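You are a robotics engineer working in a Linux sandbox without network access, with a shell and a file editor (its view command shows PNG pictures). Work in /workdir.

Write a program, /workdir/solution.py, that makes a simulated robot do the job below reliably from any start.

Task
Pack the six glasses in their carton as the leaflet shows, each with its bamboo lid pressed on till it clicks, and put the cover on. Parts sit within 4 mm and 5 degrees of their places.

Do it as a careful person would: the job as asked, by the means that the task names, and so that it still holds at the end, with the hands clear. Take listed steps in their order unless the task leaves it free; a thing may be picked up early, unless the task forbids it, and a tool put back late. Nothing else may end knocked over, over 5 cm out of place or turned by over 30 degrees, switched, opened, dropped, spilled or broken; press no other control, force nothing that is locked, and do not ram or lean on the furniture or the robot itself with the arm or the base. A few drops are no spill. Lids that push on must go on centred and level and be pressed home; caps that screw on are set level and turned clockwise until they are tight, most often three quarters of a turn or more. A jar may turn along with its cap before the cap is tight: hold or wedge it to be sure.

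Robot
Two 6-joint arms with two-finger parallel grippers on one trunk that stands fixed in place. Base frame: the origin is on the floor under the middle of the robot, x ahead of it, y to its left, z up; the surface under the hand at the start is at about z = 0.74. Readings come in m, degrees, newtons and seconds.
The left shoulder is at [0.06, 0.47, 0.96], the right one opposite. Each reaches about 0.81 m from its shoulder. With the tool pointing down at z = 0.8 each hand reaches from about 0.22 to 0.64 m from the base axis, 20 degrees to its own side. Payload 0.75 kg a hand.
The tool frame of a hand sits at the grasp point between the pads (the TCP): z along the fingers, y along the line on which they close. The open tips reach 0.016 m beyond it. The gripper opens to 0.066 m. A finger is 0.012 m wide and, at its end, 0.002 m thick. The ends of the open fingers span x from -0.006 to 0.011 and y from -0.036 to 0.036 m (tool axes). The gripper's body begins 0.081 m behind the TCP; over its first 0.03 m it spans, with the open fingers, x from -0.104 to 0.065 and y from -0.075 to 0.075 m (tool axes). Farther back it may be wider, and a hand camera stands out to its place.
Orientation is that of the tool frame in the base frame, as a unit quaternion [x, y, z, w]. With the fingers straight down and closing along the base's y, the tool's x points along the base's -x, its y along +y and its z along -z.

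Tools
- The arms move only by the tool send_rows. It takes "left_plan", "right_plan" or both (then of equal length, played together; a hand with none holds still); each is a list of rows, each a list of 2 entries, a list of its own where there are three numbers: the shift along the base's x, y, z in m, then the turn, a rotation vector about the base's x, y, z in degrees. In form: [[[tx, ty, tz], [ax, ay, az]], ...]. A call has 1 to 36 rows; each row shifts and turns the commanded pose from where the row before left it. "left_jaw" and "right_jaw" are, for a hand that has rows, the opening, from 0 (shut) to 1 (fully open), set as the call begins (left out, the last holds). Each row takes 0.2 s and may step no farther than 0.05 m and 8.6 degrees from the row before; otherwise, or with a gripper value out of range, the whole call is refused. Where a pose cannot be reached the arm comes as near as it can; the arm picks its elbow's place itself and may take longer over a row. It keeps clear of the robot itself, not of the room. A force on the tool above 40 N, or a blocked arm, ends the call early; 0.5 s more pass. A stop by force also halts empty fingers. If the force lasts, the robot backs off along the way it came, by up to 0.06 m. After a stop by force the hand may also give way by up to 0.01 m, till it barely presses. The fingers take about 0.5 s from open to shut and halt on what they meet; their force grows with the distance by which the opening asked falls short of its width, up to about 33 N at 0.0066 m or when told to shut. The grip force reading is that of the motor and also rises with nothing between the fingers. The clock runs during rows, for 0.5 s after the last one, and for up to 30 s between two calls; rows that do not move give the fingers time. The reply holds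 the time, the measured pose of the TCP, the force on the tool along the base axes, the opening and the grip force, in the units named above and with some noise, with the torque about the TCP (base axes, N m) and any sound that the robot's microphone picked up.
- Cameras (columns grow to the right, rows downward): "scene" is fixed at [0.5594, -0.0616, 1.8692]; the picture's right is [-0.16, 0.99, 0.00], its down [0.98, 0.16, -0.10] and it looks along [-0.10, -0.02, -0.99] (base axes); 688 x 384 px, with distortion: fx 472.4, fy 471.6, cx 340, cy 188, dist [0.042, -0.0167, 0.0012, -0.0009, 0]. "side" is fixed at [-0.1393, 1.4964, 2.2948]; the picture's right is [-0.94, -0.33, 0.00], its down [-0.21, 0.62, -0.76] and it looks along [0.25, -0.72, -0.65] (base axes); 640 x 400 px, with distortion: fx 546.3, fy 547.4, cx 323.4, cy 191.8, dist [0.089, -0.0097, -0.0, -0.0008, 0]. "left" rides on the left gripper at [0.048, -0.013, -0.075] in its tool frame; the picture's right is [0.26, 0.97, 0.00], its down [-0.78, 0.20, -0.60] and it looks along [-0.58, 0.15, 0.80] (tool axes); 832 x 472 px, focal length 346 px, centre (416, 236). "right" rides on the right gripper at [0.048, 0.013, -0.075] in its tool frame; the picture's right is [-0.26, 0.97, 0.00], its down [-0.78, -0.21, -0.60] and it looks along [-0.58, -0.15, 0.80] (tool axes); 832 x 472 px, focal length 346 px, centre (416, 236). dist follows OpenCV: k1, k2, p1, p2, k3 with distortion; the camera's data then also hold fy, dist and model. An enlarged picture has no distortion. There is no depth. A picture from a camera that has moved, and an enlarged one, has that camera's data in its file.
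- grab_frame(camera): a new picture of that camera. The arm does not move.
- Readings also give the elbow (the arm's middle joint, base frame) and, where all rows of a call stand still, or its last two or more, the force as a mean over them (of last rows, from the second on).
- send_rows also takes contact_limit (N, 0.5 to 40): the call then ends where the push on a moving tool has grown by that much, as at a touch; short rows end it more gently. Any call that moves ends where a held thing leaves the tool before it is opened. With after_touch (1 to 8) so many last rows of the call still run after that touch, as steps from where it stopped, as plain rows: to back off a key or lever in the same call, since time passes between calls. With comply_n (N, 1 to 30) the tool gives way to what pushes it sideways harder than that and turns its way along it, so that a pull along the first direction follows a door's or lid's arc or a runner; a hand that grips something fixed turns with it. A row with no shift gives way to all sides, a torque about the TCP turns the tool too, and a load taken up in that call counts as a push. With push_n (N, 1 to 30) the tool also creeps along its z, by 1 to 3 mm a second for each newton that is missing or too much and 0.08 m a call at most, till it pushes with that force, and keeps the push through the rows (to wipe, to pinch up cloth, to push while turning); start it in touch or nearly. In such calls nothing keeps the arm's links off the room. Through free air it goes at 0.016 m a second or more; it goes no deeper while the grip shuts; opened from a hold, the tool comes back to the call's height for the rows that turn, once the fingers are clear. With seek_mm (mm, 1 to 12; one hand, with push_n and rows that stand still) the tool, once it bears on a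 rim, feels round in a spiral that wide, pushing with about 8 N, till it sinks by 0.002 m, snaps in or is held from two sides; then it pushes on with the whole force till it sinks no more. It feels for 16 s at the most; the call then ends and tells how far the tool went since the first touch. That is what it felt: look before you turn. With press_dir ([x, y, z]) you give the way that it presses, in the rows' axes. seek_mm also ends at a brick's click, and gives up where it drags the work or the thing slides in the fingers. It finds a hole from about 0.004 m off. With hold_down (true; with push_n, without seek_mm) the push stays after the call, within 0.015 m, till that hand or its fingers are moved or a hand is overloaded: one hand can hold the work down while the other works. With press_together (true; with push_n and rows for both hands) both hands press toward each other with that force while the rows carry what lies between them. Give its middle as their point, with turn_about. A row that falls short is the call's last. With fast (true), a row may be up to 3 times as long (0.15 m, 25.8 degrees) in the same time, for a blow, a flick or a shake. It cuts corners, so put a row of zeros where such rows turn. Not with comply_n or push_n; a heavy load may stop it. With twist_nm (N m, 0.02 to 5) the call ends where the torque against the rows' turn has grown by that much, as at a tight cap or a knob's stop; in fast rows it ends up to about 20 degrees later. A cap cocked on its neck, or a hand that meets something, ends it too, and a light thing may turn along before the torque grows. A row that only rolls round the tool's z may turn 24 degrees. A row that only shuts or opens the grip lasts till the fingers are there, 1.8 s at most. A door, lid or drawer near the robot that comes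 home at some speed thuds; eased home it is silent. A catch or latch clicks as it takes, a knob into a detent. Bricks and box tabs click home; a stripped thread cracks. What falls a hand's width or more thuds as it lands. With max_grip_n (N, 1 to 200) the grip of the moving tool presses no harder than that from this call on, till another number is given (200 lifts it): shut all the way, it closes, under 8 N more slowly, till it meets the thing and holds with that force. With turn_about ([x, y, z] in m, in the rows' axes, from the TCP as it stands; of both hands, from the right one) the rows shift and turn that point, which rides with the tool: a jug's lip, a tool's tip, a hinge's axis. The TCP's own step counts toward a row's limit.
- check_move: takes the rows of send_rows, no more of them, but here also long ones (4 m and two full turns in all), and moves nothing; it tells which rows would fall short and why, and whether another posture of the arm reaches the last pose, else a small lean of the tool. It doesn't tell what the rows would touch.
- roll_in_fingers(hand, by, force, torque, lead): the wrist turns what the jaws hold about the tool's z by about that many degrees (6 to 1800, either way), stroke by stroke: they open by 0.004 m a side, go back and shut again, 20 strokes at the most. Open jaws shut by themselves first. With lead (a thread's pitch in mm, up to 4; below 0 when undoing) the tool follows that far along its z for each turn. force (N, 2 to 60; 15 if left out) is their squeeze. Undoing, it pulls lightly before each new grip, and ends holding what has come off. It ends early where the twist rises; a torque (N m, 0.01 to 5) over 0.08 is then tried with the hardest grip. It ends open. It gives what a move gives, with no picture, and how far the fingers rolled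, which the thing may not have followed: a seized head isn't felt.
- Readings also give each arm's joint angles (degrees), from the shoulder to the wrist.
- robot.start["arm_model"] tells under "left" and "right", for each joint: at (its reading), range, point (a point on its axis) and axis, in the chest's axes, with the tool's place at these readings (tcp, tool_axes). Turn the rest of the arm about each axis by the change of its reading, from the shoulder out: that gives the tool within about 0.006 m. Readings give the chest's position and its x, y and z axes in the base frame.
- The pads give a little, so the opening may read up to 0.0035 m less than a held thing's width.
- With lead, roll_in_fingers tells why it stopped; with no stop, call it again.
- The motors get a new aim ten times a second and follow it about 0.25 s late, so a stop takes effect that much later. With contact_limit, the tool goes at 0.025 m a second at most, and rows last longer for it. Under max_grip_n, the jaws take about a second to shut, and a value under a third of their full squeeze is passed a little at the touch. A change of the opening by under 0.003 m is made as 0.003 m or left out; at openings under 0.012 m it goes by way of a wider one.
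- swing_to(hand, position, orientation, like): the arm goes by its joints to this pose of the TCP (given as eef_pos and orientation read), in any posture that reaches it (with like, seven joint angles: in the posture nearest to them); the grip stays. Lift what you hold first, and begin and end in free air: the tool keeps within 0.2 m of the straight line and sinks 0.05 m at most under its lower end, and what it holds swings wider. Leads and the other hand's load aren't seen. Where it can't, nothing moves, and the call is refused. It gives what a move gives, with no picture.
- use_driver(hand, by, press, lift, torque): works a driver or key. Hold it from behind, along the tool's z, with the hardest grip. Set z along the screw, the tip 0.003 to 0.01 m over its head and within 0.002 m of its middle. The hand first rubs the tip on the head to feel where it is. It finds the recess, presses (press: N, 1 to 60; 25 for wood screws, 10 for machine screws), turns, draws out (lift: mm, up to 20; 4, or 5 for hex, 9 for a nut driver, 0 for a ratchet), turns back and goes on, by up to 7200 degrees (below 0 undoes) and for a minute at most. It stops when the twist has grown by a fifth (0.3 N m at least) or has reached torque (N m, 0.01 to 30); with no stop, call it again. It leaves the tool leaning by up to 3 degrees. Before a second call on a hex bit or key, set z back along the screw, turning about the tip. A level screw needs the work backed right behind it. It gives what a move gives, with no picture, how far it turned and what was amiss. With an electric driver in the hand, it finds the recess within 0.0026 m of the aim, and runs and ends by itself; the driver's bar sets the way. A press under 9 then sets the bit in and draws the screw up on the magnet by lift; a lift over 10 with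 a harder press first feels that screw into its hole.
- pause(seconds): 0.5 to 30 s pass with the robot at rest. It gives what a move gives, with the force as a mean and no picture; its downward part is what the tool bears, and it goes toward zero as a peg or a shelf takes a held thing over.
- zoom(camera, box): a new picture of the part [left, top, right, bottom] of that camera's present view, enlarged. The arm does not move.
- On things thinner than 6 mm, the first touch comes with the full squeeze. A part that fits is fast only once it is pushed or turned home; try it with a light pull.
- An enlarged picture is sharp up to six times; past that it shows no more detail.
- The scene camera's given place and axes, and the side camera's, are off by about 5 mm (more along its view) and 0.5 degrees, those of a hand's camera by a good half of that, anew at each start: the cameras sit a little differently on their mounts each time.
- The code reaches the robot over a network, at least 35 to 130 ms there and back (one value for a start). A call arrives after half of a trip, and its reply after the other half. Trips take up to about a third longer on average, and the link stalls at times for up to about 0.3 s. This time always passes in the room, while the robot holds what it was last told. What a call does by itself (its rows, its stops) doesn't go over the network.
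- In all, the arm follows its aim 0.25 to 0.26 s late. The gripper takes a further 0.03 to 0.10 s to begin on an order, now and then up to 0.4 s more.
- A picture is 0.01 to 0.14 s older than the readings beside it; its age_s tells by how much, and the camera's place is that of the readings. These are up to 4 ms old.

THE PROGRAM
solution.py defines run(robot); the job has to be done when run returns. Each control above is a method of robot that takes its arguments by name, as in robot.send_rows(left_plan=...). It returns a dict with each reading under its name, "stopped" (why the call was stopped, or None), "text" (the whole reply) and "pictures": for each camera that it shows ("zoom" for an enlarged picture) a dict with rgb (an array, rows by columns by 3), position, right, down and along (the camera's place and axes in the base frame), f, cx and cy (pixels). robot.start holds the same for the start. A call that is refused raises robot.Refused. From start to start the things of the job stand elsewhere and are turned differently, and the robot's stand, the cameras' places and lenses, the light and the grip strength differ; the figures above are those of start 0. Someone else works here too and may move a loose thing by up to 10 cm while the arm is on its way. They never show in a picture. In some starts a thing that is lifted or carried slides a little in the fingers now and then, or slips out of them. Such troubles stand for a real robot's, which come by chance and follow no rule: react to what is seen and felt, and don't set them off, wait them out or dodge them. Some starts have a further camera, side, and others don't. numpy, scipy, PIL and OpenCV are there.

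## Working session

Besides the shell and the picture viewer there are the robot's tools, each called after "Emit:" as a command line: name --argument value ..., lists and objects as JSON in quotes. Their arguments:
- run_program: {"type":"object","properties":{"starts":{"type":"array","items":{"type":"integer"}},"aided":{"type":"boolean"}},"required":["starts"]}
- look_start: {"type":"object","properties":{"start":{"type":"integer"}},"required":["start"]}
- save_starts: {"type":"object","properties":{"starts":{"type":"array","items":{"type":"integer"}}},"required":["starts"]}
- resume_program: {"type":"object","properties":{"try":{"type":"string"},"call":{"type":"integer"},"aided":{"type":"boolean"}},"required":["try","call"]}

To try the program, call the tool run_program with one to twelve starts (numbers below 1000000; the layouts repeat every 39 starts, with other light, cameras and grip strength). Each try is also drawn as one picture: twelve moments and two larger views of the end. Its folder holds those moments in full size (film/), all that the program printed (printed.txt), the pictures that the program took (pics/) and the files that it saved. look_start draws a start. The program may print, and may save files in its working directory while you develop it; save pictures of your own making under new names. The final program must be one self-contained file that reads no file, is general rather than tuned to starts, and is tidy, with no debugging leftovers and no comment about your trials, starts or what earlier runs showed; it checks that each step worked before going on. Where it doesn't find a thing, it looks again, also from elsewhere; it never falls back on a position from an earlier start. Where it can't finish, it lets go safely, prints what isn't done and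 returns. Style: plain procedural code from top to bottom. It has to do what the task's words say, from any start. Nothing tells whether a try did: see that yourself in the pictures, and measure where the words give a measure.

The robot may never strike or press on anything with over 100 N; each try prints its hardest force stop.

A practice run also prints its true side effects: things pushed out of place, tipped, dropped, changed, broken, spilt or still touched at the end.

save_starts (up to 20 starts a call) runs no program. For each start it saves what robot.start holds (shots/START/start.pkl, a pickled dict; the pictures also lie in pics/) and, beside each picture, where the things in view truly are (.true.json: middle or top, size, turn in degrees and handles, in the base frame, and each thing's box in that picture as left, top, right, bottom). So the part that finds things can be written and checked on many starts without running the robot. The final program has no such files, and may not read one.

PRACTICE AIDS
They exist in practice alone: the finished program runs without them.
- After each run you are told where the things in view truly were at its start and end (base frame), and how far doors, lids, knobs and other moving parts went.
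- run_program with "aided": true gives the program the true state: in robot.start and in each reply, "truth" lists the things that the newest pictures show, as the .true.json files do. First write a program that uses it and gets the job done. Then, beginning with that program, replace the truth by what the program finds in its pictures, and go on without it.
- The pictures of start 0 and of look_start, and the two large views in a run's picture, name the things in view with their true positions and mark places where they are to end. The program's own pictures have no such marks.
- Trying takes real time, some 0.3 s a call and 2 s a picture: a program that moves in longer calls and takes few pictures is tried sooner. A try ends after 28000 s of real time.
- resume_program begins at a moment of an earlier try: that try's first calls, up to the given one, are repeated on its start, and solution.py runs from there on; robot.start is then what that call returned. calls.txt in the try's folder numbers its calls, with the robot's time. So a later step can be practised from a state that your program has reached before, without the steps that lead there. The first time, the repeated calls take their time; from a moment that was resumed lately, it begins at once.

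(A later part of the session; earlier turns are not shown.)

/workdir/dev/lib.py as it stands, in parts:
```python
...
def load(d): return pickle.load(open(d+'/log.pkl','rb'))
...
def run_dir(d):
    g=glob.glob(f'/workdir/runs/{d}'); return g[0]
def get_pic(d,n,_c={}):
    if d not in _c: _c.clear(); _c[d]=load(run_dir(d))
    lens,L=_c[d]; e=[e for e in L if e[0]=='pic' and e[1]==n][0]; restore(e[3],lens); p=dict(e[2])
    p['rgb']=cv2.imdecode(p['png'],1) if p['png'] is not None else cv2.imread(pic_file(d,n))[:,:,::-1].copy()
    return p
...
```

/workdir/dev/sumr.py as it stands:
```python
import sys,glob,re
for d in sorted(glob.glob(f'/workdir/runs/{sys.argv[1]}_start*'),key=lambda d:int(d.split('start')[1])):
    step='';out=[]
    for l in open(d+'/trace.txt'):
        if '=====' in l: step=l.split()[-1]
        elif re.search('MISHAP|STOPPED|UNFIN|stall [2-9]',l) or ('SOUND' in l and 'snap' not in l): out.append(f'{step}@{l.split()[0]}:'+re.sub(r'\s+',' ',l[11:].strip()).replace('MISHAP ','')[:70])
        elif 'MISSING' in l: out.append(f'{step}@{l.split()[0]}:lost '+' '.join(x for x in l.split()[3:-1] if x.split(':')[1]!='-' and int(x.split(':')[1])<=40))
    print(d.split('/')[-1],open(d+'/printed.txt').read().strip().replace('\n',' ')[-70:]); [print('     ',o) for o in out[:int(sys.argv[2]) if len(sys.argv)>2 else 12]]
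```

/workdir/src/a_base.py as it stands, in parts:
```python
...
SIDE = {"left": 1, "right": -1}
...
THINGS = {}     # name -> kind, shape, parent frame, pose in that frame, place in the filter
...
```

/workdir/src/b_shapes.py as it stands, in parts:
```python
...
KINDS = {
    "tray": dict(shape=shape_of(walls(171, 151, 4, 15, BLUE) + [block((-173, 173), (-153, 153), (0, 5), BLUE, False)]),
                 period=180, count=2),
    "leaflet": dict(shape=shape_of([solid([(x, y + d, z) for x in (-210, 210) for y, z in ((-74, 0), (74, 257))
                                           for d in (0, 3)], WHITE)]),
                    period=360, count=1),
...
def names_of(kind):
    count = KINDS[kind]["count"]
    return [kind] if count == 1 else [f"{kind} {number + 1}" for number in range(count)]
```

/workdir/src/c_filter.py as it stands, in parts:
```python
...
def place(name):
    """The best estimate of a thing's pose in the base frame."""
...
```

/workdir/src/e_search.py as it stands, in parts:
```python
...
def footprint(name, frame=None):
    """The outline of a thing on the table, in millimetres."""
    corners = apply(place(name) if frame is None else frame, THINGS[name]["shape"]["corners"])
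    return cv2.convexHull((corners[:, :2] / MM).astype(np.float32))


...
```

Emit:
run_program --starts '[39,44,45,61,64,40,42,43,47,49,51,54]'

```text
start 39: the program ran to its end; ended at 1452 s after 1131 calls; force stops 0; side effects: none; picture: runs/021_start39/film.png
truly, at the start (base frame, m): six-cell carton middle [0.476, -0.124, 0.779], turned -177.0 degrees; small can glass middle [0.461, 0.271, 0.801], turned 90.0 degrees; small can glass middle [0.462, 0.176, 0.801], turned 130.0 degrees; small can glass middle [0.462, 0.081, 0.801], turned 170.0 degrees; small can glass middle [0.547, 0.271, 0.801], turned -150.0 degrees; small can glass middle [0.721, 0.109, 0.796], turned -178.0 degrees; small can glass middle [0.548, 0.081, 0.801], turned -70.0 degrees; long divider middle [0.385, -0.435, 0.785], turned -90.0 degrees; short divider middle [0.347, -0.435, 0.785], turned -90.0 degrees; short divider middle [0.309, -0.435, 0.785], turned -90.0 degrees; straw box middle [0.51, -0.582, 0.795], turned 0.0 degrees; brush tube middle [0.35, -0.575, 0.801], turned 90.0 degrees; carton cover middle [0.51, -0.43, 0.796], turned -90.0 degrees; small bamboo lid middle [0.375, 0.27, 0.753], turned 90.0 degrees; small bamboo lid middle [0.376, 0.175, 0.753], turned 145.0 degrees; small bamboo lid middle [0.376, 0.08, 0.753], turned -160.0 degrees
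truly, at the end (base frame, m): six-cell carton middle [0.347, -0.082, 0.779], turned -179.0 degrees; small can glass middle [0.413, -0.098, 0.8], turned -13.0 degrees; small can glass middle [0.348, -0.099, 0.8], turned 162.0 degrees; small can glass middle [0.345, -0.035, 0.8], turned 170.0 degrees; small can glass middle [0.411, -0.037, 0.8], turned -179.0 degrees; small can glass middle [0.285, -0.039, 0.8], turned -72.0 degrees; small can glass middle [0.285, -0.101, 0.8], turned -54.0 degrees; long divider middle [0.347, -0.069, 0.784], turned 1.0 degrees; short divider middle [0.316, -0.069, 0.784], turned -88.0 degrees; short divider middle [0.379, -0.068, 0.784], turned 91.0 degrees; straw box middle [0.362, -0.145, 0.794], turned 1.0 degrees; brush tube middle [0.268, -0.145, 0.8], turned -74.0 degrees; carton cover middle [0.346, -0.081, 0.846], turned 1.0 degrees; small bamboo lid middle [0.411, -0.037, 0.855], turned -59.0 degrees; small bamboo lid middle [0.285, -0.101, 0.855], turned -124.0 degrees; small bamboo lid middle [0.285, -0.039, 0.857], turned 172.0 degrees
DONE
cpu 91 calls 1131

start 44: the program ran to its end; ended at 491 s after 233 calls; force stops 0; side effects: six lid on the floor; picture: runs/021_start44/film.png
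truly, at the start (base frame, m): six-cell carton middle [0.476, -0.135, 0.779], turned -9.0 degrees; small can glass middle [0.533, 0.27, 0.801], turned 90.0 degrees; small can glass middle [0.533, 0.175, 0.801], turned 130.0 degrees; small can glass middle [0.533, 0.08, 0.801], turned 170.0 degrees; small can glass middle [0.619, 0.27, 0.801], turned -150.0 degrees; small can glass middle [0.734, 0.165, 0.796], turned -162.0 degrees; small can glass middle [0.632, 0.129, 0.801], turned 31.0 degrees; long divider middle [0.435, -0.385, 0.785], turned -90.0 degrees; short divider middle [0.397, -0.385, 0.785], turned -90.0 degrees; short divider middle [0.359, -0.385, 0.785], turned -90.0 degrees; straw box middle [0.56, -0.532, 0.795], turned 0.0 degrees; brush tube middle [0.4, -0.525, 0.801], turned 90.0 degrees; carton cover middle [0.56, -0.38, 0.796], turned -90.0 degrees; small bamboo lid middle [0.447, 0.27, 0.753], turned 90.0 degrees; small bamboo lid middle [0.447, 0.175, 0.753], turned 145.0 degrees; small bamboo lid middle [0.458, 0.046, 0.753], turned 89.0 degrees
truly, at the end (base frame, m): six-cell carton middle [0.476, -0.135, 0.779], turned -9.0 degrees; small can glass middle [0.533, 0.27, 0.801], turned 90.0 degrees; small can glass middle [0.533, 0.175, 0.801], turned 130.0 degrees; small can glass middle [0.533, 0.08, 0.801], turned 170.0 degrees; small can glass middle [0.619, 0.27, 0.801], turned -150.0 degrees; small can glass middle [0.734, 0.165, 0.796], turned -162.0 degrees; small can glass middle [0.632, 0.129, 0.801], turned 31.0 degrees; long divider middle [0.435, -0.385, 0.785], turned -90.0 degrees; short divider middle [0.397, -0.385, 0.785], turned -90.0 degrees; short divider middle [0.359, -0.385, 0.785], turned -90.0 degrees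; straw box middle [0.56, -0.532, 0.795], turned 0.0 degrees; brush tube middle [0.4, -0.525, 0.801], turned 90.0 degrees; carton cover middle [0.56, -0.38, 0.796], turned -90.0 degrees; small bamboo lid middle [0.447, 0.27, 0.753], turned 90.0 degrees; small bamboo lid middle [0.447, 0.175, 0.753], turned 145.0 degrees; small bamboo lid middle [0.584, 0.284, 0.008], turned 74.0 degrees
UNFINISHED carton cannot find: lid 6
cpu 25 calls 233

start 45: the program ran to its end; ended at 1248 s after 788 calls; force stops 0; side effects: six glass broken; picture: runs/021_start45/film.png
truly, at the start (base frame, m): six-cell carton middle [0.583, -0.118, 0.779], turned 2.0 degrees; small can glass middle [0.586, 0.293, 0.801], turned 85.0 degrees; small can glass middle [0.577, 0.199, 0.801], turned 125.0 degrees; small can glass middle [0.568, 0.104, 0.801], turned 165.0 degrees; small can glass middle [0.672, 0.285, 0.801], turned -155.0 degrees; small can glass middle [0.663, 0.191, 0.801], turned -115.0 degrees; small can glass middle [0.654, 0.096, 0.801], turned -75.0 degrees; long divider middle [0.487, -0.412, 0.785], turned -89.0 degrees; short divider middle [0.449, -0.413, 0.785], turned -89.0 degrees; short divider middle [0.411, -0.414, 0.785], turned -89.0 degrees; straw box middle [0.615, -0.557, 0.795], turned 1.0 degrees; brush tube middle [0.455, -0.553, 0.801], turned 91.0 degrees; carton cover middle [0.612, -0.405, 0.796], turned -89.0 degrees; small bamboo lid middle [0.501, 0.301, 0.753], turned 85.0 degrees; small bamboo lid middle [0.492, 0.207, 0.753], turned 140.0 degrees; small bamboo lid middle [0.483, 0.112, 0.753], turned -165.0 degrees
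truly, at the end (base frame, m): six-cell carton middle [0.452, -0.046, 0.779], turned 177.0 degrees; small can glass middle [0.453, 0.0, 0.8], turned 67.0 degrees; small can glass middle [0.451, -0.063, 0.8], turned 136.0 degrees; small can glass middle [0.514, -0.064, 0.8], turned 118.0 degrees; small can glass middle [0.39, -0.06, 0.8], turned 172.0 degrees; small can glass middle [0.516, -0.003, 0.8], turned -133.0 degrees; small can glass middle [-7.802, 5.348, -59.944], turned -50.0 degrees; long divider middle [0.452, -0.032, 0.784], turned 177.0 degrees; short divider middle [0.421, -0.031, 0.784], turned 88.0 degrees; short divider middle [0.484, -0.034, 0.784], turned 87.0 degrees; straw box middle [0.463, -0.11, 0.794], turned -2.0 degrees; brush tube middle [0.37, -0.104, 0.8], turned 50.0 degrees; carton cover middle [0.612, -0.405, 0.796], turned -89.0 degrees; small bamboo lid middle [0.501, 0.301, 0.753], turned 85.0 degrees; small bamboo lid middle [0.492, 0.207, 0.753], turned 140.0 degrees; small bamboo lid middle [0.483, 0.112, 0.753], turned -165.0 degrees
UNFINISHED glass5 cannot find: glass 3
cpu 49 calls 788

start 61: the program ran to its end; ended at 1310 s after 944 calls; force stops 0; side effects: none; picture: runs/021_start61/film.png
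truly, at the start (base frame, m): six-cell carton middle [0.525, -0.112, 0.779], turned -95.0 degrees; small can glass middle [0.472, 0.286, 0.801], turned 88.0 degrees; small can glass middle [0.469, 0.191, 0.801], turned 128.0 degrees; small can glass middle [0.415, 0.097, 0.801], turned 110.0 degrees; small can glass middle [0.558, 0.283, 0.801], turned -152.0 degrees; small can glass middle [0.555, 0.189, 0.801], turned -112.0 degrees; small can glass middle [0.546, 0.077, 0.801], turned 71.0 degrees; long divider middle [0.385, -0.385, 0.785], turned -90.0 degrees; short divider middle [0.347, -0.385, 0.785], turned -90.0 degrees; short divider middle [0.309, -0.385, 0.785], turned -90.0 degrees; straw box middle [0.51, -0.532, 0.795], turned 0.0 degrees; brush tube middle [0.35, -0.525, 0.801], turned 90.0 degrees; carton cover middle [0.51, -0.38, 0.796], turned -90.0 degrees; small bamboo lid middle [0.386, 0.289, 0.753], turned 88.0 degrees; small bamboo lid middle [0.383, 0.194, 0.753], turned 143.0 degrees; small bamboo lid middle [0.323, -0.035, 0.748], turned 121.0 degrees
truly, at the end (base frame, m): six-cell carton middle [0.352, -0.063, 0.779], turned 179.0 degrees; small can glass middle [0.354, -0.02, 0.8], turned -32.0 degrees; small can glass middle [0.354, -0.082, 0.8], turned 38.0 degrees; small can glass middle [0.416, -0.082, 0.8], turned 155.0 degrees; small can glass middle [0.288, -0.018, 0.8], turned -47.0 degrees; small can glass middle [0.289, -0.082, 0.8], turned -126.0 degrees; small can glass middle [0.414, -0.018, 0.8], turned 84.0 degrees; long divider middle [0.353, -0.05, 0.784], turned -1.0 degrees; short divider middle [0.321, -0.05, 0.784], turned 90.0 degrees; short divider middle [0.384, -0.05, 0.784], turned 90.0 degrees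; straw box middle [0.365, -0.126, 0.794], turned 179.0 degrees; brush tube middle [0.272, -0.125, 0.8], turned -75.0 degrees; carton cover middle [0.351, -0.063, 0.846], turned 179.0 degrees; small bamboo lid middle [0.289, -0.082, 0.855], turned 178.0 degrees; small bamboo lid middle [0.414, -0.018, 0.855], turned -126.0 degrees; small bamboo lid middle [0.288, -0.018, 0.855], turned 135.0 degrees
DONE
cpu 59 calls 944

start 64: the program ran to its end; ended at 1256 s after 790 calls; force stops 0; side effects: none; picture: runs/021_start64/film.png
truly, at the start (base frame, m): six-cell carton middle [0.443, -0.126, 0.779], turned -97.0 degrees; small can glass middle [0.471, 0.284, 0.801], turned 88.0 degrees; small can glass middle [0.472, 0.167, 0.801], turned -93.0 degrees; small can glass middle [0.594, -0.026, 0.796], turned -3.0 degrees; small can glass middle [0.557, 0.281, 0.801], turned -152.0 degrees; small can glass middle [0.553, 0.186, 0.801], turned -112.0 degrees; small can glass middle [0.7, 0.123, 0.796], turned 13.0 degrees; long divider middle [0.385, -0.385, 0.785], turned -90.0 degrees; short divider middle [0.347, -0.385, 0.785], turned -90.0 degrees; short divider middle [0.309, -0.385, 0.785], turned -90.0 degrees; straw box middle [0.51, -0.532, 0.795], turned 0.0 degrees; brush tube middle [0.35, -0.525, 0.801], turned 90.0 degrees; carton cover middle [0.51, -0.38, 0.796], turned -90.0 degrees; small bamboo lid middle [0.385, 0.287, 0.753], turned 88.0 degrees; small bamboo lid middle [0.381, 0.192, 0.753], turned 143.0 degrees; small bamboo lid middle [0.45, 0.084, 0.753], turned 151.0 degrees
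truly, at the end (base frame, m): six-cell carton middle [0.345, -0.102, 0.779], turned 180.0 degrees; small can glass middle [0.409, -0.122, 0.8], turned 122.0 degrees; small can glass middle [0.344, -0.119, 0.8], turned -157.0 degrees; small can glass middle [0.594, -0.026, 0.796], turned -3.0 degrees; small can glass middle [0.557, 0.281, 0.801], turned -152.0 degrees; small can glass middle [0.55, 0.187, 0.801], turned -109.0 degrees; small can glass middle [0.7, 0.123, 0.796], turned 13.0 degrees; long divider middle [0.343, -0.083, 0.837], turned 3.0 degrees; short divider middle [0.312, -0.085, 0.832], turned 89.0 degrees; short divider middle [0.374, -0.082, 0.841], turned 93.0 degrees; straw box middle [0.358, -0.165, 0.794], turned 180.0 degrees; brush tube middle [0.264, -0.164, 0.8], turned -78.0 degrees; carton cover middle [0.51, -0.38, 0.796], turned -90.0 degrees; small bamboo lid middle [0.385, 0.287, 0.753], turned 88.0 degrees; small bamboo lid middle [0.381, 0.192, 0.753], turned 143.0 degrees; small bamboo lid middle [0.45, 0.084, 0.753], turned 151.0 degrees
UNFINISHED glass2 cannot find: carton
cpu 114 calls 790

start 40: the program ran to its end; ended at 1883 s after 1231 calls; force stops 1, the hardest at 47 N; side effects: none; picture: runs/021_start40/film.png
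truly, at the start (base frame, m): six-cell carton middle [0.415, -0.065, 0.779], turned 27.0 degrees; small can glass middle [0.483, 0.32, 0.801], turned 90.0 degrees; small can glass middle [0.483, 0.225, 0.801], turned 130.0 degrees; small can glass middle [0.479, 0.108, 0.801], turned -98.0 degrees; small can glass middle [0.569, 0.32, 0.801], turned -150.0 degrees; small can glass middle [0.569, 0.225, 0.801], turned -110.0 degrees; small can glass middle [0.569, 0.13, 0.801], turned -70.0 degrees; long divider middle [0.385, -0.335, 0.785], turned -90.0 degrees; short divider middle [0.347, -0.335, 0.785], turned -90.0 degrees; short divider middle [0.309, -0.335, 0.785], turned -90.0 degrees; straw box middle [0.51, -0.482, 0.795], turned 0.0 degrees; brush tube middle [0.35, -0.475, 0.801], turned 90.0 degrees; carton cover middle [0.51, -0.33, 0.796], turned -90.0 degrees; small bamboo lid middle [0.397, 0.32, 0.753], turned 90.0 degrees; small bamboo lid middle [0.397, 0.225, 0.753], turned 145.0 degrees; small bamboo lid middle [0.402, 0.11, 0.753], turned 11.0 degrees
truly, at the end (base frame, m): six-cell carton middle [0.286, 0.038, 0.779], turned 171.0 degrees; small can glass middle [0.282, 0.021, 0.8], turned 125.0 degrees; small can glass middle [0.291, 0.082, 0.8], turned 3.0 degrees; small can glass middle [0.348, 0.013, 0.8], turned -156.0 degrees; small can glass middle [0.357, 0.075, 0.8], turned 149.0 degrees; small can glass middle [0.223, 0.032, 0.8], turned -172.0 degrees; small can glass middle [0.229, 0.093, 0.8], turned -92.0 degrees; long divider middle [0.287, 0.052, 0.784], turned -9.0 degrees; short divider middle [0.257, 0.057, 0.784], turned 82.0 degrees; short divider middle [0.318, 0.047, 0.784], turned 79.0 degrees; straw box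 middle [0.289, -0.026, 0.794], turned 171.0 degrees; brush tube middle [0.195, -0.013, 0.8], turned -88.0 degrees; carton cover middle [0.483, -0.411, 0.796], turned -107.0 degrees; small bamboo lid middle [0.357, 0.075, 0.855], turned -41.0 degrees; small bamboo lid middle [0.223, 0.032, 0.855], turned -143.0 degrees; small bamboo lid middle [0.229, 0.093, 0.855], turned -11.0 degrees
UNFINISHED cover the cover is not where it was let go
cpu 80 calls 1231

start 42: the program ran to its end; ended at 1307 s after 918 calls; force stops 0; side effects: none; picture: runs/021_start42/film.png
truly, at the start (base frame, m): six-cell carton middle [0.469, 0.042, 0.779], turned 33.0 degrees; small can glass middle [0.472, 0.435, 0.801], turned 90.0 degrees; small can glass middle [0.485, 0.334, 0.801], turned 48.0 degrees; small can glass middle [0.474, 0.245, 0.801], turned 170.0 degrees; small can glass middle [0.558, 0.436, 0.801], turned -150.0 degrees; small can glass middle [0.678, 0.277, 0.796], turned 23.0 degrees; small can glass middle [0.56, 0.246, 0.801], turned -70.0 degrees; long divider middle [0.385, -0.235, 0.785], turned -90.0 degrees; short divider middle [0.347, -0.235, 0.785], turned -90.0 degrees; short divider middle [0.309, -0.235, 0.785], turned -90.0 degrees; straw box middle [0.51, -0.382, 0.795], turned 0.0 degrees; brush tube middle [0.35, -0.375, 0.801], turned 90.0 degrees; carton cover middle [0.51, -0.23, 0.796], turned -90.0 degrees; small bamboo lid middle [0.386, 0.435, 0.753], turned 90.0 degrees; small bamboo lid middle [0.387, 0.34, 0.753], turned 145.0 degrees; small bamboo lid middle [0.388, 0.245, 0.753], turned -160.0 degrees
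truly, at the end (base frame, m): six-cell carton middle [0.353, 0.009, 0.779], turned -179.0 degrees; small can glass middle [0.416, -0.008, 0.8], turned 152.0 degrees; small can glass middle [0.353, 0.054, 0.8], turned 124.0 degrees; small can glass middle [0.353, -0.009, 0.8], turned -143.0 degrees; small can glass middle [0.414, 0.057, 0.8], turned 32.0 degrees; small can glass middle [0.292, 0.052, 0.8], turned -6.0 degrees; small can glass middle [0.293, -0.009, 0.8], turned -113.0 degrees; long divider middle [0.353, 0.022, 0.784], turned 1.0 degrees; short divider middle [0.322, 0.022, 0.784], turned 91.0 degrees; short divider middle [0.384, 0.022, 0.784], turned 91.0 degrees; straw box middle [0.367, -0.055, 0.794], turned -179.0 degrees; brush tube middle [0.276, -0.054, 0.8], turned -104.0 degrees; carton cover middle [0.353, 0.008, 0.846], turned -180.0 degrees; small bamboo lid middle [0.414, 0.057, 0.855], turned 46.0 degrees; small bamboo lid middle [0.293, -0.009, 0.855], turned -79.0 degrees; small bamboo lid middle [0.292, 0.052, 0.855], turned 172.0 degrees
DONE
cpu 58 calls 918

start 43: the program ran to its end; ended at 1355 s after 1029 calls; force stops 0; side effects: none; picture: runs/021_start43/film.png
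truly, at the start (base frame, m): six-cell carton middle [0.44, -0.032, 0.779], turned 104.0 degrees; small can glass middle [0.477, 0.364, 0.801], turned 88.0 degrees; small can glass middle [0.473, 0.269, 0.801], turned 128.0 degrees; small can glass middle [0.469, 0.174, 0.801], turned 168.0 degrees; small can glass middle [0.563, 0.361, 0.801], turned -152.0 degrees; small can glass middle [0.675, 0.261, 0.796], turned 69.0 degrees; small can glass middle [0.555, 0.171, 0.801], turned -72.0 degrees; long divider middle [0.385, -0.335, 0.785], turned -90.0 degrees; short divider middle [0.347, -0.335, 0.785], turned -90.0 degrees; short divider middle [0.309, -0.335, 0.785], turned -90.0 degrees; straw box middle [0.51, -0.482, 0.795], turned 0.0 degrees; brush tube middle [0.35, -0.475, 0.801], turned 90.0 degrees; carton cover middle [0.51, -0.33, 0.796], turned -90.0 degrees; small bamboo lid middle [0.391, 0.368, 0.753], turned 88.0 degrees; small bamboo lid middle [0.387, 0.273, 0.753], turned 143.0 degrees; small bamboo lid middle [0.383, 0.178, 0.753], turned -162.0 degrees
truly, at the end (base frame, m): six-cell carton middle [0.352, 0.013, 0.779], turned 179.0 degrees; small can glass middle [0.352, 0.059, 0.8], turned -63.0 degrees; small can glass middle [0.352, -0.005, 0.8], turned 36.0 degrees; small can glass middle [0.414, -0.007, 0.8], turned 136.0 degrees; small can glass middle [0.29, -0.005, 0.8], turned -139.0 degrees; small can glass middle [0.292, 0.058, 0.8], turned 36.0 degrees; small can glass middle [0.416, 0.055, 0.8], turned -178.0 degrees; long divider middle [0.353, 0.026, 0.784], turned -1.0 degrees; short divider middle [0.322, 0.027, 0.784], turned 90.0 degrees; short divider middle [0.384, 0.026, 0.784], turned 89.0 degrees; straw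 box middle [0.364, -0.051, 0.794], turned 179.0 degrees; brush tube middle [0.271, -0.049, 0.8], turned -91.0 degrees; carton cover middle [0.351, 0.012, 0.846], turned 178.0 degrees; small bamboo lid middle [0.292, 0.058, 0.855], turned -154.0 degrees; small bamboo lid middle [0.29, -0.005, 0.855], turned -114.0 degrees; small bamboo lid middle [0.416, 0.055, 0.855], turned -14.0 degrees
DONE
cpu 65 calls 1029

start 47: the program ran to its end; ended at 1144 s after 893 calls; force stops 0; side effects: none; picture: runs/021_start47/film.png
truly, at the start (base frame, m): six-cell carton middle [0.486, -0.076, 0.779], turned -174.0 degrees; small can glass middle [0.52, 0.389, 0.801], turned 89.0 degrees; small can glass middle [0.519, 0.294, 0.801], turned 129.0 degrees; small can glass middle [0.519, 0.199, 0.801], turned 169.0 degrees; small can glass middle [0.606, 0.388, 0.801], turned -151.0 degrees; small can glass middle [0.605, 0.293, 0.801], turned -111.0 degrees; small can glass middle [0.605, 0.198, 0.801], turned -71.0 degrees; long divider middle [0.437, -0.333, 0.785], turned -91.0 degrees; short divider middle [0.399, -0.333, 0.785], turned -91.0 degrees; short divider middle [0.361, -0.332, 0.785], turned -91.0 degrees; straw box middle [0.56, -0.482, 0.795], turned -1.0 degrees; brush tube middle [0.4, -0.473, 0.801], turned 89.0 degrees; carton cover middle [0.562, -0.33, 0.796], turned -91.0 degrees; small bamboo lid middle [0.434, 0.39, 0.753], turned 89.0 degrees; small bamboo lid middle [0.433, 0.295, 0.753], turned 144.0 degrees; small bamboo lid middle [0.433, 0.2, 0.753], turned -161.0 degrees
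truly, at the end (base frame, m): six-cell carton middle [0.402, 0.005, 0.779], turned 180.0 degrees; small can glass middle [0.402, -0.012, 0.8], turned 120.0 degrees; small can glass middle [0.403, 0.05, 0.8], turned -141.0 degrees; small can glass middle [0.462, -0.014, 0.8], turned -176.0 degrees; small can glass middle [0.339, 0.049, 0.8], turned 179.0 degrees; small can glass middle [0.338, -0.013, 0.8], turned 129.0 degrees; small can glass middle [0.465, 0.049, 0.8], turned -85.0 degrees; long divider middle [0.402, 0.018, 0.784], turned 0.0 degrees; short divider middle [0.37, 0.018, 0.784], turned 90.0 degrees; short divider middle [0.433, 0.018, 0.784], turned 89.0 degrees; straw box middle [0.414, -0.059, 0.794], turned 180.0 degrees; brush tube middle [0.32, -0.057, 0.8], turned -91.0 degrees; carton cover middle [0.401, 0.005, 0.846], turned 179.0 degrees; small bamboo lid middle [0.339, 0.049, 0.855], turned -151.0 degrees; small bamboo lid middle [0.465, 0.049, 0.855], turned 8.0 degrees; small bamboo lid middle [0.338, -0.013, 0.855], turned 169.0 degrees
DONE
cpu 56 calls 893

start 49: the program ran to its end; ended at 1289 s after 977 calls; force stops 0; side effects: none; picture: runs/021_start49/film.png
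truly, at the start (base frame, m): six-cell carton middle [0.568, -0.122, 0.779], turned 176.0 degrees; small can glass middle [0.518, 0.301, 0.801], turned 91.0 degrees; small can glass middle [0.519, 0.206, 0.801], turned 131.0 degrees; small can glass middle [0.521, 0.111, 0.801], turned 171.0 degrees; small can glass middle [0.604, 0.303, 0.801], turned -149.0 degrees; small can glass middle [0.62, 0.204, 0.801], turned -57.0 degrees; small can glass middle [0.607, 0.113, 0.801], turned -69.0 degrees; long divider middle [0.44, -0.392, 0.785], turned -91.0 degrees; short divider middle [0.402, -0.391, 0.785], turned -91.0 degrees; short divider middle [0.364, -0.391, 0.785], turned -91.0 degrees; straw box middle [0.563, -0.54, 0.795], turned -1.0 degrees; brush tube middle [0.403, -0.531, 0.801], turned 89.0 degrees; carton cover middle [0.565, -0.388, 0.796], turned -91.0 degrees; small bamboo lid middle [0.432, 0.3, 0.753], turned 91.0 degrees; small bamboo lid middle [0.433, 0.205, 0.753], turned 146.0 degrees; small bamboo lid middle [0.435, 0.11, 0.753], turned -159.0 degrees
truly, at the end (base frame, m): six-cell carton middle [0.408, -0.062, 0.779], turned -180.0 degrees; small can glass middle [0.471, -0.079, 0.8], turned 121.0 degrees; small can glass middle [0.407, -0.079, 0.8], turned 156.0 degrees; small can glass middle [0.407, -0.017, 0.8], turned 156.0 degrees; small can glass middle [0.471, -0.017, 0.8], turned -164.0 degrees; small can glass middle [0.344, -0.016, 0.8], turned -72.0 degrees; small can glass middle [0.346, -0.079, 0.8], turned -98.0 degrees; long divider middle [0.408, -0.048, 0.784], turned 0.0 degrees; short divider middle [0.376, -0.049, 0.784], turned 91.0 degrees; short divider middle [0.439, -0.049, 0.784], turned 91.0 degrees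; straw box middle [0.422, -0.124, 0.794], turned -180.0 degrees; brush tube middle [0.327, -0.126, 0.8], turned -75.0 degrees; carton cover middle [0.407, -0.061, 0.846], turned -180.0 degrees; small bamboo lid middle [0.471, -0.017, 0.855], turned 166.0 degrees; small bamboo lid middle [0.346, -0.079, 0.855], turned -166.0 degrees; small bamboo lid middle [0.344, -0.016, 0.855], turned 142.0 degrees
DONE
cpu 61 calls 977

start 51: the program ran to its end; ended at 1264 s after 914 calls; force stops 0; side effects: none; picture: runs/021_start51/film.png
truly, at the start (base frame, m): six-cell carton middle [0.475, -0.076, 0.779], turned -160.0 degrees; small can glass middle [0.477, 0.334, 0.801], turned 92.0 degrees; small can glass middle [0.48, 0.239, 0.801], turned 132.0 degrees; small can glass middle [0.483, 0.144, 0.801], turned 172.0 degrees; small can glass middle [0.563, 0.337, 0.801], turned -148.0 degrees; small can glass middle [0.693, 0.214, 0.796], turned -157.0 degrees; small can glass middle [0.569, 0.147, 0.801], turned -68.0 degrees; long divider middle [0.385, -0.335, 0.785], turned -90.0 degrees; short divider middle [0.347, -0.335, 0.785], turned -90.0 degrees; short divider middle [0.309, -0.335, 0.785], turned -90.0 degrees; straw box middle [0.51, -0.482, 0.795], turned 0.0 degrees; brush tube middle [0.35, -0.475, 0.801], turned 90.0 degrees; carton cover middle [0.51, -0.33, 0.796], turned -90.0 degrees; small bamboo lid middle [0.391, 0.332, 0.753], turned 92.0 degrees; small bamboo lid middle [0.394, 0.237, 0.753], turned 147.0 degrees; small bamboo lid middle [0.397, 0.142, 0.753], turned -158.0 degrees
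truly, at the end (base frame, m): six-cell carton middle [0.362, -0.026, 0.779], turned -179.0 degrees; small can glass middle [0.426, -0.042, 0.8], turned 124.0 degrees; small can glass middle [0.363, -0.043, 0.8], turned 179.0 degrees; small can glass middle [0.36, 0.02, 0.8], turned 53.0 degrees; small can glass middle [0.425, 0.022, 0.8], turned 34.0 degrees; small can glass middle [0.299, 0.017, 0.8], turned 174.0 degrees; small can glass middle [0.303, -0.047, 0.8], turned -52.0 degrees; long divider middle [0.362, -0.012, 0.784], turned 1.0 degrees; short divider middle [0.331, -0.013, 0.784], turned 91.0 degrees; short divider middle [0.393, -0.012, 0.784], turned 91.0 degrees; straw box middle [0.376, -0.088, 0.794], turned -179.0 degrees; brush tube middle [0.283, -0.09, 0.8], turned -89.0 degrees; carton cover middle [0.362, -0.026, 0.846], turned -179.0 degrees; small bamboo lid middle [0.425, 0.022, 0.855], turned -178.0 degrees; small bamboo lid middle [0.303, -0.047, 0.855], turned 29.0 degrees; small bamboo lid middle [0.299, 0.017, 0.855], turned -172.0 degrees
DONE
cpu 59 calls 914

start 54: the program ran to its end; ended at 1241 s after 983 calls; force stops 0; side effects: none; picture: runs/021_start54/film.png
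truly, at the start (base frame, m): six-cell carton middle [0.477, -0.104, 0.779], turned 13.0 degrees; small can glass middle [0.527, 0.292, 0.801], turned 87.0 degrees; small can glass middle [0.522, 0.197, 0.801], turned 127.0 degrees; small can glass middle [0.518, 0.102, 0.801], turned 167.0 degrees; small can glass middle [0.613, 0.288, 0.801], turned -153.0 degrees; small can glass middle [0.761, 0.23, 0.796], turned -138.0 degrees; small can glass middle [0.604, 0.098, 0.801], turned -73.0 degrees; long divider middle [0.435, -0.385, 0.785], turned -90.0 degrees; short divider middle [0.397, -0.385, 0.785], turned -90.0 degrees; short divider middle [0.359, -0.385, 0.785], turned -90.0 degrees; straw box middle [0.56, -0.532, 0.795], turned 0.0 degrees; brush tube middle [0.4, -0.525, 0.801], turned 90.0 degrees; carton cover middle [0.56, -0.38, 0.796], turned -90.0 degrees; small bamboo lid middle [0.441, 0.296, 0.753], turned 87.0 degrees; small bamboo lid middle [0.436, 0.201, 0.753], turned 142.0 degrees; small bamboo lid middle [0.432, 0.107, 0.753], turned -163.0 degrees
truly, at the end (base frame, m): six-cell carton middle [0.402, -0.057, 0.779], turned 178.0 degrees; small can glass middle [0.403, -0.011, 0.8], turned 56.0 degrees; small can glass middle [0.4, -0.076, 0.8], turned 65.0 degrees; small can glass middle [0.464, -0.077, 0.8], turned 180.0 degrees; small can glass middle [0.338, -0.074, 0.8], turned 147.0 degrees; small can glass middle [0.342, -0.012, 0.8], turned -110.0 degrees; small can glass middle [0.466, -0.014, 0.8], turned -74.0 degrees; long divider middle [0.402, -0.044, 0.784], turned -2.0 degrees; short divider middle [0.371, -0.043, 0.784], turned 88.0 degrees; short divider middle [0.434, -0.045, 0.784], turned 89.0 degrees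; straw box middle [0.413, -0.12, 0.794], turned 178.0 degrees; brush tube middle [0.319, -0.117, 0.8], turned -77.0 degrees; carton cover middle [0.401, -0.056, 0.846], turned 178.0 degrees; small bamboo lid middle [0.342, -0.012, 0.855], turned -140.0 degrees; small bamboo lid middle [0.338, -0.074, 0.855], turned -155.0 degrees; small bamboo lid middle [0.466, -0.014, 0.855], turned -104.0 degrees
DONE
cpu 60 calls 983
```

```bash
cd /workdir; python3 dev/sumr.py 021 14
```

```text
021_start39 DONE cpu 91 calls 1131
      calibrate@39:cannot find: carton, glass 6
      calibrate@74:cannot find: carton
      glass2@525:stall 3 34.2 to 25.2 reached 34.4 4.4
      glass2@539:stall 2 36.3 to 27.3 reached 34.2 5.6
      glass2@551:stall 2 34.8 to 25.8 reached 34.0 6.3
      glass2@563:stall 2 35.1 to 26.1 reached 34.4 5.4
      glass2@577:stall 3 34.5 to 25.5 reached 34.4 6.4
      glass2@586:stall 2 36.2 to 27.2 reached 34.3 5.0
      glass2@598:stall 3 35.7 to 26.7 reached 34.4 3.3
      glass2@607:stall 2 37.3 to 28.3 reached 34.4 5.2
      glass2@621:stall 3 34.7 to 25.7 reached 34.4 5.2
021_start40 NFINISHED cover the cover is not where it was let go cpu 80 calls 1231
      glass3@507:in carry the carton is not where it was 0.0556
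      glass3@522:in carry the glass 5 cannot be made out in the fingers 0.0551
      glass3@536:in carry the glass 5 cannot be made out in the fingers 0.0551
      glass3@550:in carry the glass 5 had to be put back 0.0655
      glass3@550:the glass 5 had to be put back
      lid1@796:STOPPED left stopped in row 13 (left hand): the force on the tool pass
      lid1@796:stopped in row 13 (left hand): the force on the tool passed its limit 
      lid1@803:the right hand has no free way
      lid1@810:the right hand has no free way
      cover@1032:the cover is not in the fingers
      cover@1053:the cover is not in the fingers
      cover@1073:the cover is not in the fingers
      cover@1094:the cover is not in the fingers
      cover@1098:lost cor:36
021_start42 DONE cpu 58 calls 918
021_start43 DONE cpu 65 calls 1029
      glass5@649:stall 2 34.6 to 25.6 reached 35.6 5.6
      glass5@661:stall 2 34.7 to 25.7 reached 35.2 6.3
      glass5@674:stall 2 34.7 to 25.7 reached 35.6 5.1
      lid2@794:the lid 6 is not where it was
021_start44 UNFINISHED carton cannot find: lid 6 cpu 25 calls 233
      carton@62:SOUND send_rows thud
      carton@67:in carry the lid 6 is not where it was let go 0.0659
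      carton@67:the lid 6 is not where it was let go
      carton@101:cannot find: lid 6
      carton@134:cannot find: lid 6
      carton@167:cannot find: lid 6
      carton@200:cannot find: lid 6
      carton@233:cannot find: lid 6
      carton@233:UNFINISHED cannot find: lid 6
021_start45 UNFINISHED glass5 cannot find: glass 3 cpu 49 calls 788
      glass5@617:SOUND send_rows crash
      glass5@622:in carry the glass 3 is not where it was let go 0.0659
      glass5@622:the glass 3 is not where it was let go
      glass5@656:cannot find: glass 3
      glass5@689:cannot find: glass 3
      glass5@722:cannot find: glass 3
      glass5@755:cannot find: glass 3
      glass5@788:cannot find: glass 3
      glass5@788:UNFINISHED cannot find: glass 3
021_start47 DONE cpu 56 calls 893
021_start49 DONE cpu 61 calls 977
      lid1@700:the lid 3 does not sit right
021_start51 DONE cpu 59 calls 914
      short0@115:lost sh1:10
021_start54 DONE cpu 60 calls 983
      glass0@342:stall 2 76.2 to 73.0 reached 79.3 4.1
021_start61 DONE cpu 59 calls 944
021_start64 UNFINISHED glass2 cannot find: carton cpu 114 calls 790
      carton@49:STOPPED right stopped in row 9 (right hand): the held thing left the t
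      carton@49:in carry stopped in row 9 (right hand): the held thing left the tool; 
      carton@54:stopped in row 9 (right hand): the held thing left the tool; the comma
      glass2@448:stall 2 75.1 to 66.1 reached 74.8 6.5
      glass2@475:stall 2 34.8 to 25.8 reached 34.9 2.4
      glass2@487:stall 2 37.9 to 28.9 reached 34.7 2.7
      glass2@496:stall 2 38.6 to 29.6 reached 34.6 5.3
      glass2@510:stall 3 34.8 to 25.8 reached 34.8 5.2
      glass2@522:stall 3 35.0 to 26.0 reached 35.6 7.7
      glass2@536:stall 2 34.7 to 25.7 reached 34.8 6.9
      glass2@548:stall 3 34.9 to 25.9 reached 35.5 6.5
      glass2@560:stall 3 35.7 to 26.7 reached 34.7 5.5
      glass2@572:stall 3 34.7 to 25.7 reached 34.9 6.3
      glass2@572:in carry the glass 3 does not go in 0.055
```

```bash
cd /workdir; sed -n '/===== carton/,/MISHAP the/p' runs/021_start44/trace.txt | cut -c1-130; sed -n '/===== glass5/,/MISHAP the/p' runs/021_start45/trace.txt | cut -c1-130; cd dev; python3 - <<'E'
from lib import *
for d,n in (('021_start44',60),('021_start45',615)):
    lens,L=load(run_dir(d)); m=[e[1] for e in L if e[0]=='pic' and e[1]<=n][-1]; get_pic(d,m)
    print(d,[(k,place(k)[:3,3].round(3)) for k in THINGS if THINGS[k]['parent'] in SIDE and THINGS[k]['kind'] in KINDS],[(footprint(t)[:,0].min(0),footprint(t)[:,0].max(0)) for t in names_of('tray')])
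E
```

```text
  38    74 ===== carton
  44    74 check can:90 lor:92 sh1:95 sh2:83 stx:85 bre:78 gl1:98 gl2:99 gl3:92 gl4:95 gl5:87 gl6:93 li1:98 li2:99 li3:99 li4:97 l
  44    74 plan lid 6 left tilt 20 score 1.05 yaw 0 to -150
  47    84  look left lid 6:0.91
  51    89  look left lid 6:0.93
  52    92  at grip [-0.6 -0.5 -1.8]
  53    93  width 54.0 15.9
  55    96  look left lid 6:0.84
  57   103  look left lid 6:0.73
  57   103   off 2.5 height 26.5 lean 0.1 Fz -1.7 slip [ 0.89 -0.01  2.35] [ 0.67 -0.61 -0.01]
  59   108   push 1.5 [ 0.43 -0.32] -1.2
  60   108  look left lid 6:0.71
  60   108   off 0.4 height -0.2 lean 0.4 Fz -1.2 slip [ 0.82 -0.01  2.28] [ 0.56 -0.67 -0.01]
  62   108 SOUND send_rows thud
  65   114  look left lid 6:0.04
  67   119  look left lid 6:0.05
  67   119 MISHAP in carry the lid 6 is not where it was let go 0.0659
  67   119 MISHAP the lid 6 is not where it was let go
 593   814 ===== glass5
 597   814 check can:70 gl3:96 li1:98 li2:94 li3:96 li4:95 li5:96 li6:94 cor:99 
 597   814 plan glass 3 left tilt 40 score 0.03 yaw -30 to -33
 597   814 plan glass 3 left tilt 40 score 0.58 yaw -30 to 0
 601   825  look left glass 3:0.82
 603   828  look left glass 3:0.80
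 607   835  at grip [-2.2 -1.4 -0.4]
 608   836  width 55.4 18.4
 610   839  look left glass 3:0.76
 612   846  look left glass 3:0.86
 612   846   off 5.3 height 27.7 lean 0.8 Fz -1.7 slip [ 4.83 -0.03  0.25] [-0.74  0.42  0.03]
 614   850   push 1.5 [ 3.07 -3.21] -2.9
 615   850  look left glass 3:0.80
 615   850   off 3.1 height -3.2 lean 0.3 Fz -2.9 slip [ 4.99 -0.07  0.08] [-0.55  0.39  0.02]
 617   851 SOUND send_rows crash
 620   857  look left glass 3:0.28
 622   862  look left glass 3:0.11
 622   862 MISHAP in carry the glass 3 is not where it was let go 0.0659
 622   862 MISHAP the glass 3 is not where it was let go
021_start44 [('lid 6', array([0.26 , 0.095, 0.74 ]))] [(array([311.379,  12.602], dtype=float32), array([665.134, 326.847], dtype=float32)), (array([ 305.451, -577.683], dtype=float32), array([ 658.91 , -263.771], dtype=float32))]
021_start45 [('glass 3', array([0.257, 0.104, 0.737]))] [(array([347.29 ,  28.502], dtype=float32), array([726.768, 372.221], dtype=float32)), (array([ 365.883, -600.366], dtype=float32), array([ 718.643, -287.247], dtype=float32))]
```

```bash
cd /workdir; sed -n '/===== glass2/,/MISHAP in/p' runs/021_start64/trace.txt | grep -v " look " | cut -c1-120 | head -60
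```

```text
 416   580 ===== glass2
 420   580 check can:97 gl1:100 gl2:100 gl3:100 gl5:98 li1:100 li2:100 li3:100 li4:100 li5:100 li6:100 cor:98 
 420   580 plan glass 3 left tilt 10 score 1.04 yaw -30 to -46
 427   593  at grip [-1.4 -0.8  1.3]
 428   595  width 55.0 17.3
 433   603   off 3.2 height 100.0 lean 0.5 Fz -1.0 slip [ 0.77  0.21 -1.74] [-0.2  0.4 -0. ]
 437   607   off 0.3 height 80.9 lean 0.1 Fz -1.8 slip [ 0.97  0.15 -1.5 ] [-0.18  0.55  0.01]
 440   609   off 0.4 height 74.2 lean 0.0 Fz -2.8 slip [ 1.07  0.13 -1.59] [-0.17  0.69  0.01]
 444   612   off 2.1 height 75.0 lean 0.9 Fz 0.0 slip [ 0.83  0.12 -1.42] [-0.01  0.08  0.01]
 448   616    shifted glass 3 4 0.81 > 0.76 [212. 312. 234. 311.]
 448   616   off 3.3 height 74.8 lean 1.2 Fz 6.5 slip [ 0.67  0.09 -1.61] [ 0.99  1.58 -0.08]
 448   616   stall 2 75.1 to 66.1 reached 74.8 6.5
 451   618   off 3.3 height 79.2 lean 1.2 Fz -0.9 slip [ 0.71  0.08 -1.53] [ 0.95  1.42 -0.17]
 455   621   off 0.3 height 78.6 lean 0.3 Fz -0.1 slip [ 0.82  0.08 -1.54] [ 0.8   1.68 -0.2 ]
 458   623   off 1.2 height 72.4 lean 0.4 Fz -1.4 slip [ 1.05  0.06 -1.86] [ 0.64  1.89 -0.28]
 464   630   off 1.5 height 62.9 lean 0.4 Fz -1.9 slip [ 0.97  0.08 -1.85] [ 0.68  1.99 -0.29]
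 469   636   off 0.9 height 38.1 lean 0.4 Fz -1.7 slip [ 0.85  0.09 -2.02] [ 1.    1.61 -0.32]
 472   638   off 2.3 height 34.8 lean 0.6 Fz -0.6 slip [ 0.82  0.1  -2.07] [ 1.05  1.59 -0.38]
 472   638   stall 1 38.1 to 29.1 reached 34.8 -0.6
 475   640   off 3.1 height 34.9 lean 0.6 Fz 2.4 slip [ 0.88  0.11 -2.1 ] [ 1.13  1.97 -0.44]
 475   640   stall 2 34.8 to 25.8 reached 34.9 2.4
 478   642   off 2.6 height 39.7 lean 0.6 Fz -0.2 slip [ 0.86  0.13 -2.1 ] [ 1.19  2.1  -0.51]
 481   644   off 0.5 height 39.3 lean 0.4 Fz -1.5 slip [ 0.75  0.15 -2.04] [ 1.19  1.94 -0.56]
 484   646   off 1.4 height 37.9 lean 0.5 Fz -1.5 slip [ 0.75  0.16 -2.03] [ 1.16  1.89 -0.63]
 484   646   stall 1 39.3 to 30.3 reached 37.9 -1.5
 487   648   off 2.2 height 34.7 lean 0.2 Fz 2.7 slip [ 0.86  0.17 -2.1 ] [ 1.23  2.51 -0.7 ]
 487   648   stall 2 37.9 to 28.9 reached 34.7 2.7
 490   651   off 2.1 height 39.3 lean 0.2 Fz -0.4 slip [ 0.81  0.17 -2.15] [ 1.26  2.62 -0.79]
 496   657   off 3.6 height 34.6 lean 0.7 Fz 5.3 slip [ 0.72  0.18 -2.27] [ 1.56  2.79 -0.88]
 496   657   stall 2 38.6 to 29.6 reached 34.6 5.3
 499   659   off 3.8 height 41.1 lean 0.7 Fz -1.9 slip [ 0.7   0.19 -2.16] [ 1.75  3.48 -0.99]
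 504   664   off 1.8 height 38.4 lean 0.8 Fz -0.7 slip [ 0.53  0.21 -2.21] [ 1.79  2.6  -0.97]
 507   666   off 3.3 height 34.8 lean 1.0 Fz 1.2 slip [ 0.5   0.22 -2.23] [ 1.72  2.09 -1.01]
 507   666   stall 1 38.4 to 29.4 reached 34.8 1.2
 510   668   off 4.2 height 34.8 lean 0.8 Fz 5.2 slip [ 0.58  0.23 -2.23] [ 1.62  2.11 -1.1 ]
 510   668   stall 3 34.8 to 25.8 reached 34.8 5.2
 513   670   off 3.2 height 39.8 lean 0.5 Fz -1.4 slip [ 0.69  0.23 -2.24] [ 1.62  2.29 -1.18]
 516   672   off 0.5 height 39.5 lean 0.1 Fz -3.3 slip [ 0.66  0.22 -2.25] [ 1.56  2.12 -1.27]
 519   674   off 0.8 height 35.0 lean 0.4 Fz 1.0 slip [ 0.65  0.23 -2.23] [ 1.57  2.53 -1.36]
 519   674   stall 1 39.5 to 30.5 reached 35.0 1.0
 522   677    shifted glass 3 4 0.82 > 0.67 [171. 276. 205. 271.]
 522   677   off 1.3 height 35.6 lean 1.4 Fz 7.7 slip [ 0.52  0.3  -2.28] [ 1.89  4.85 -1.44]
 522   677   stall 3 35.0 to 26.0 reached 35.6 7.7
 525   679   off 1.4 height 40.4 lean 1.7 Fz -2.2 slip [ 0.49  0.32 -2.19] [ 1.95  4.99 -1.45]
 530   684   off 2.0 height 39.4 lean 1.0 Fz -2.1 slip [ 0.45  0.28 -2.2 ] [ 1.91  4.09 -1.28]
 533   686   off 2.3 height 34.7 lean 0.8 Fz 3.1 slip [ 0.41  0.29 -2.24] [ 1.85  3.61 -1.3 ]
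 536   688   off 3.6 height 34.8 lean 0.4 Fz 6.9 slip [ 0.61  0.28 -2.27] [ 1.77  4.15 -1.33]
 536   688   stall 2 34.7 to 25.7 reached 34.8 6.9
 539   690   off 3.7 height 39.4 lean 0.0 Fz -0.8 slip [ 0.62  0.25 -2.34] [ 1.75  4.51 -1.44]
 545   697   off 2.4 height 34.9 lean 0.3 Fz 2.6 slip [ 0.62  0.25 -2.24] [ 1.79  4.88 -1.58]
 545   697   stall 1 39.0 to 30.0 reached 34.9 2.6
 548   699    shifted glass 3 4 0.83 > 0.72 [177. 271. 212. 276.]
 548   699   off 2.8 height 35.5 lean 1.3 Fz 6.5 slip [ 0.52  0.26 -2.35] [ 2.06  7.01 -1.76]
 548   699   stall 3 34.9 to 25.9 reached 35.5 6.5
 551   702   off 3.0 height 39.9 lean 1.6 Fz -2.9 slip [ 0.49  0.23 -2.45] [ 2.03  7.31 -1.87]
 554   704   off 0.6 height 38.3 lean 0.1 Fz -2.6 slip [ 0.42  0.23 -2.32] [ 2.02  7.25 -1.92]
 557   706    shifted glass 3 4 0.88 > 0.82 [203. 274. 221. 271.]
 557   706   off 0.8 height 35.7 lean 1.3 Fz 2.9 slip [ 0.42  0.23 -2.26] [ 2.12  8.86 -2.04]
 557   706   stall 1 38.3 to 29.3 reached 35.7 2.9
 560   708   off 2.4 height 34.7 lean 0.2 Fz 5.5 slip [ 0.71  0.17 -2.  ] [ 2.15  9.52 -1.87]
```

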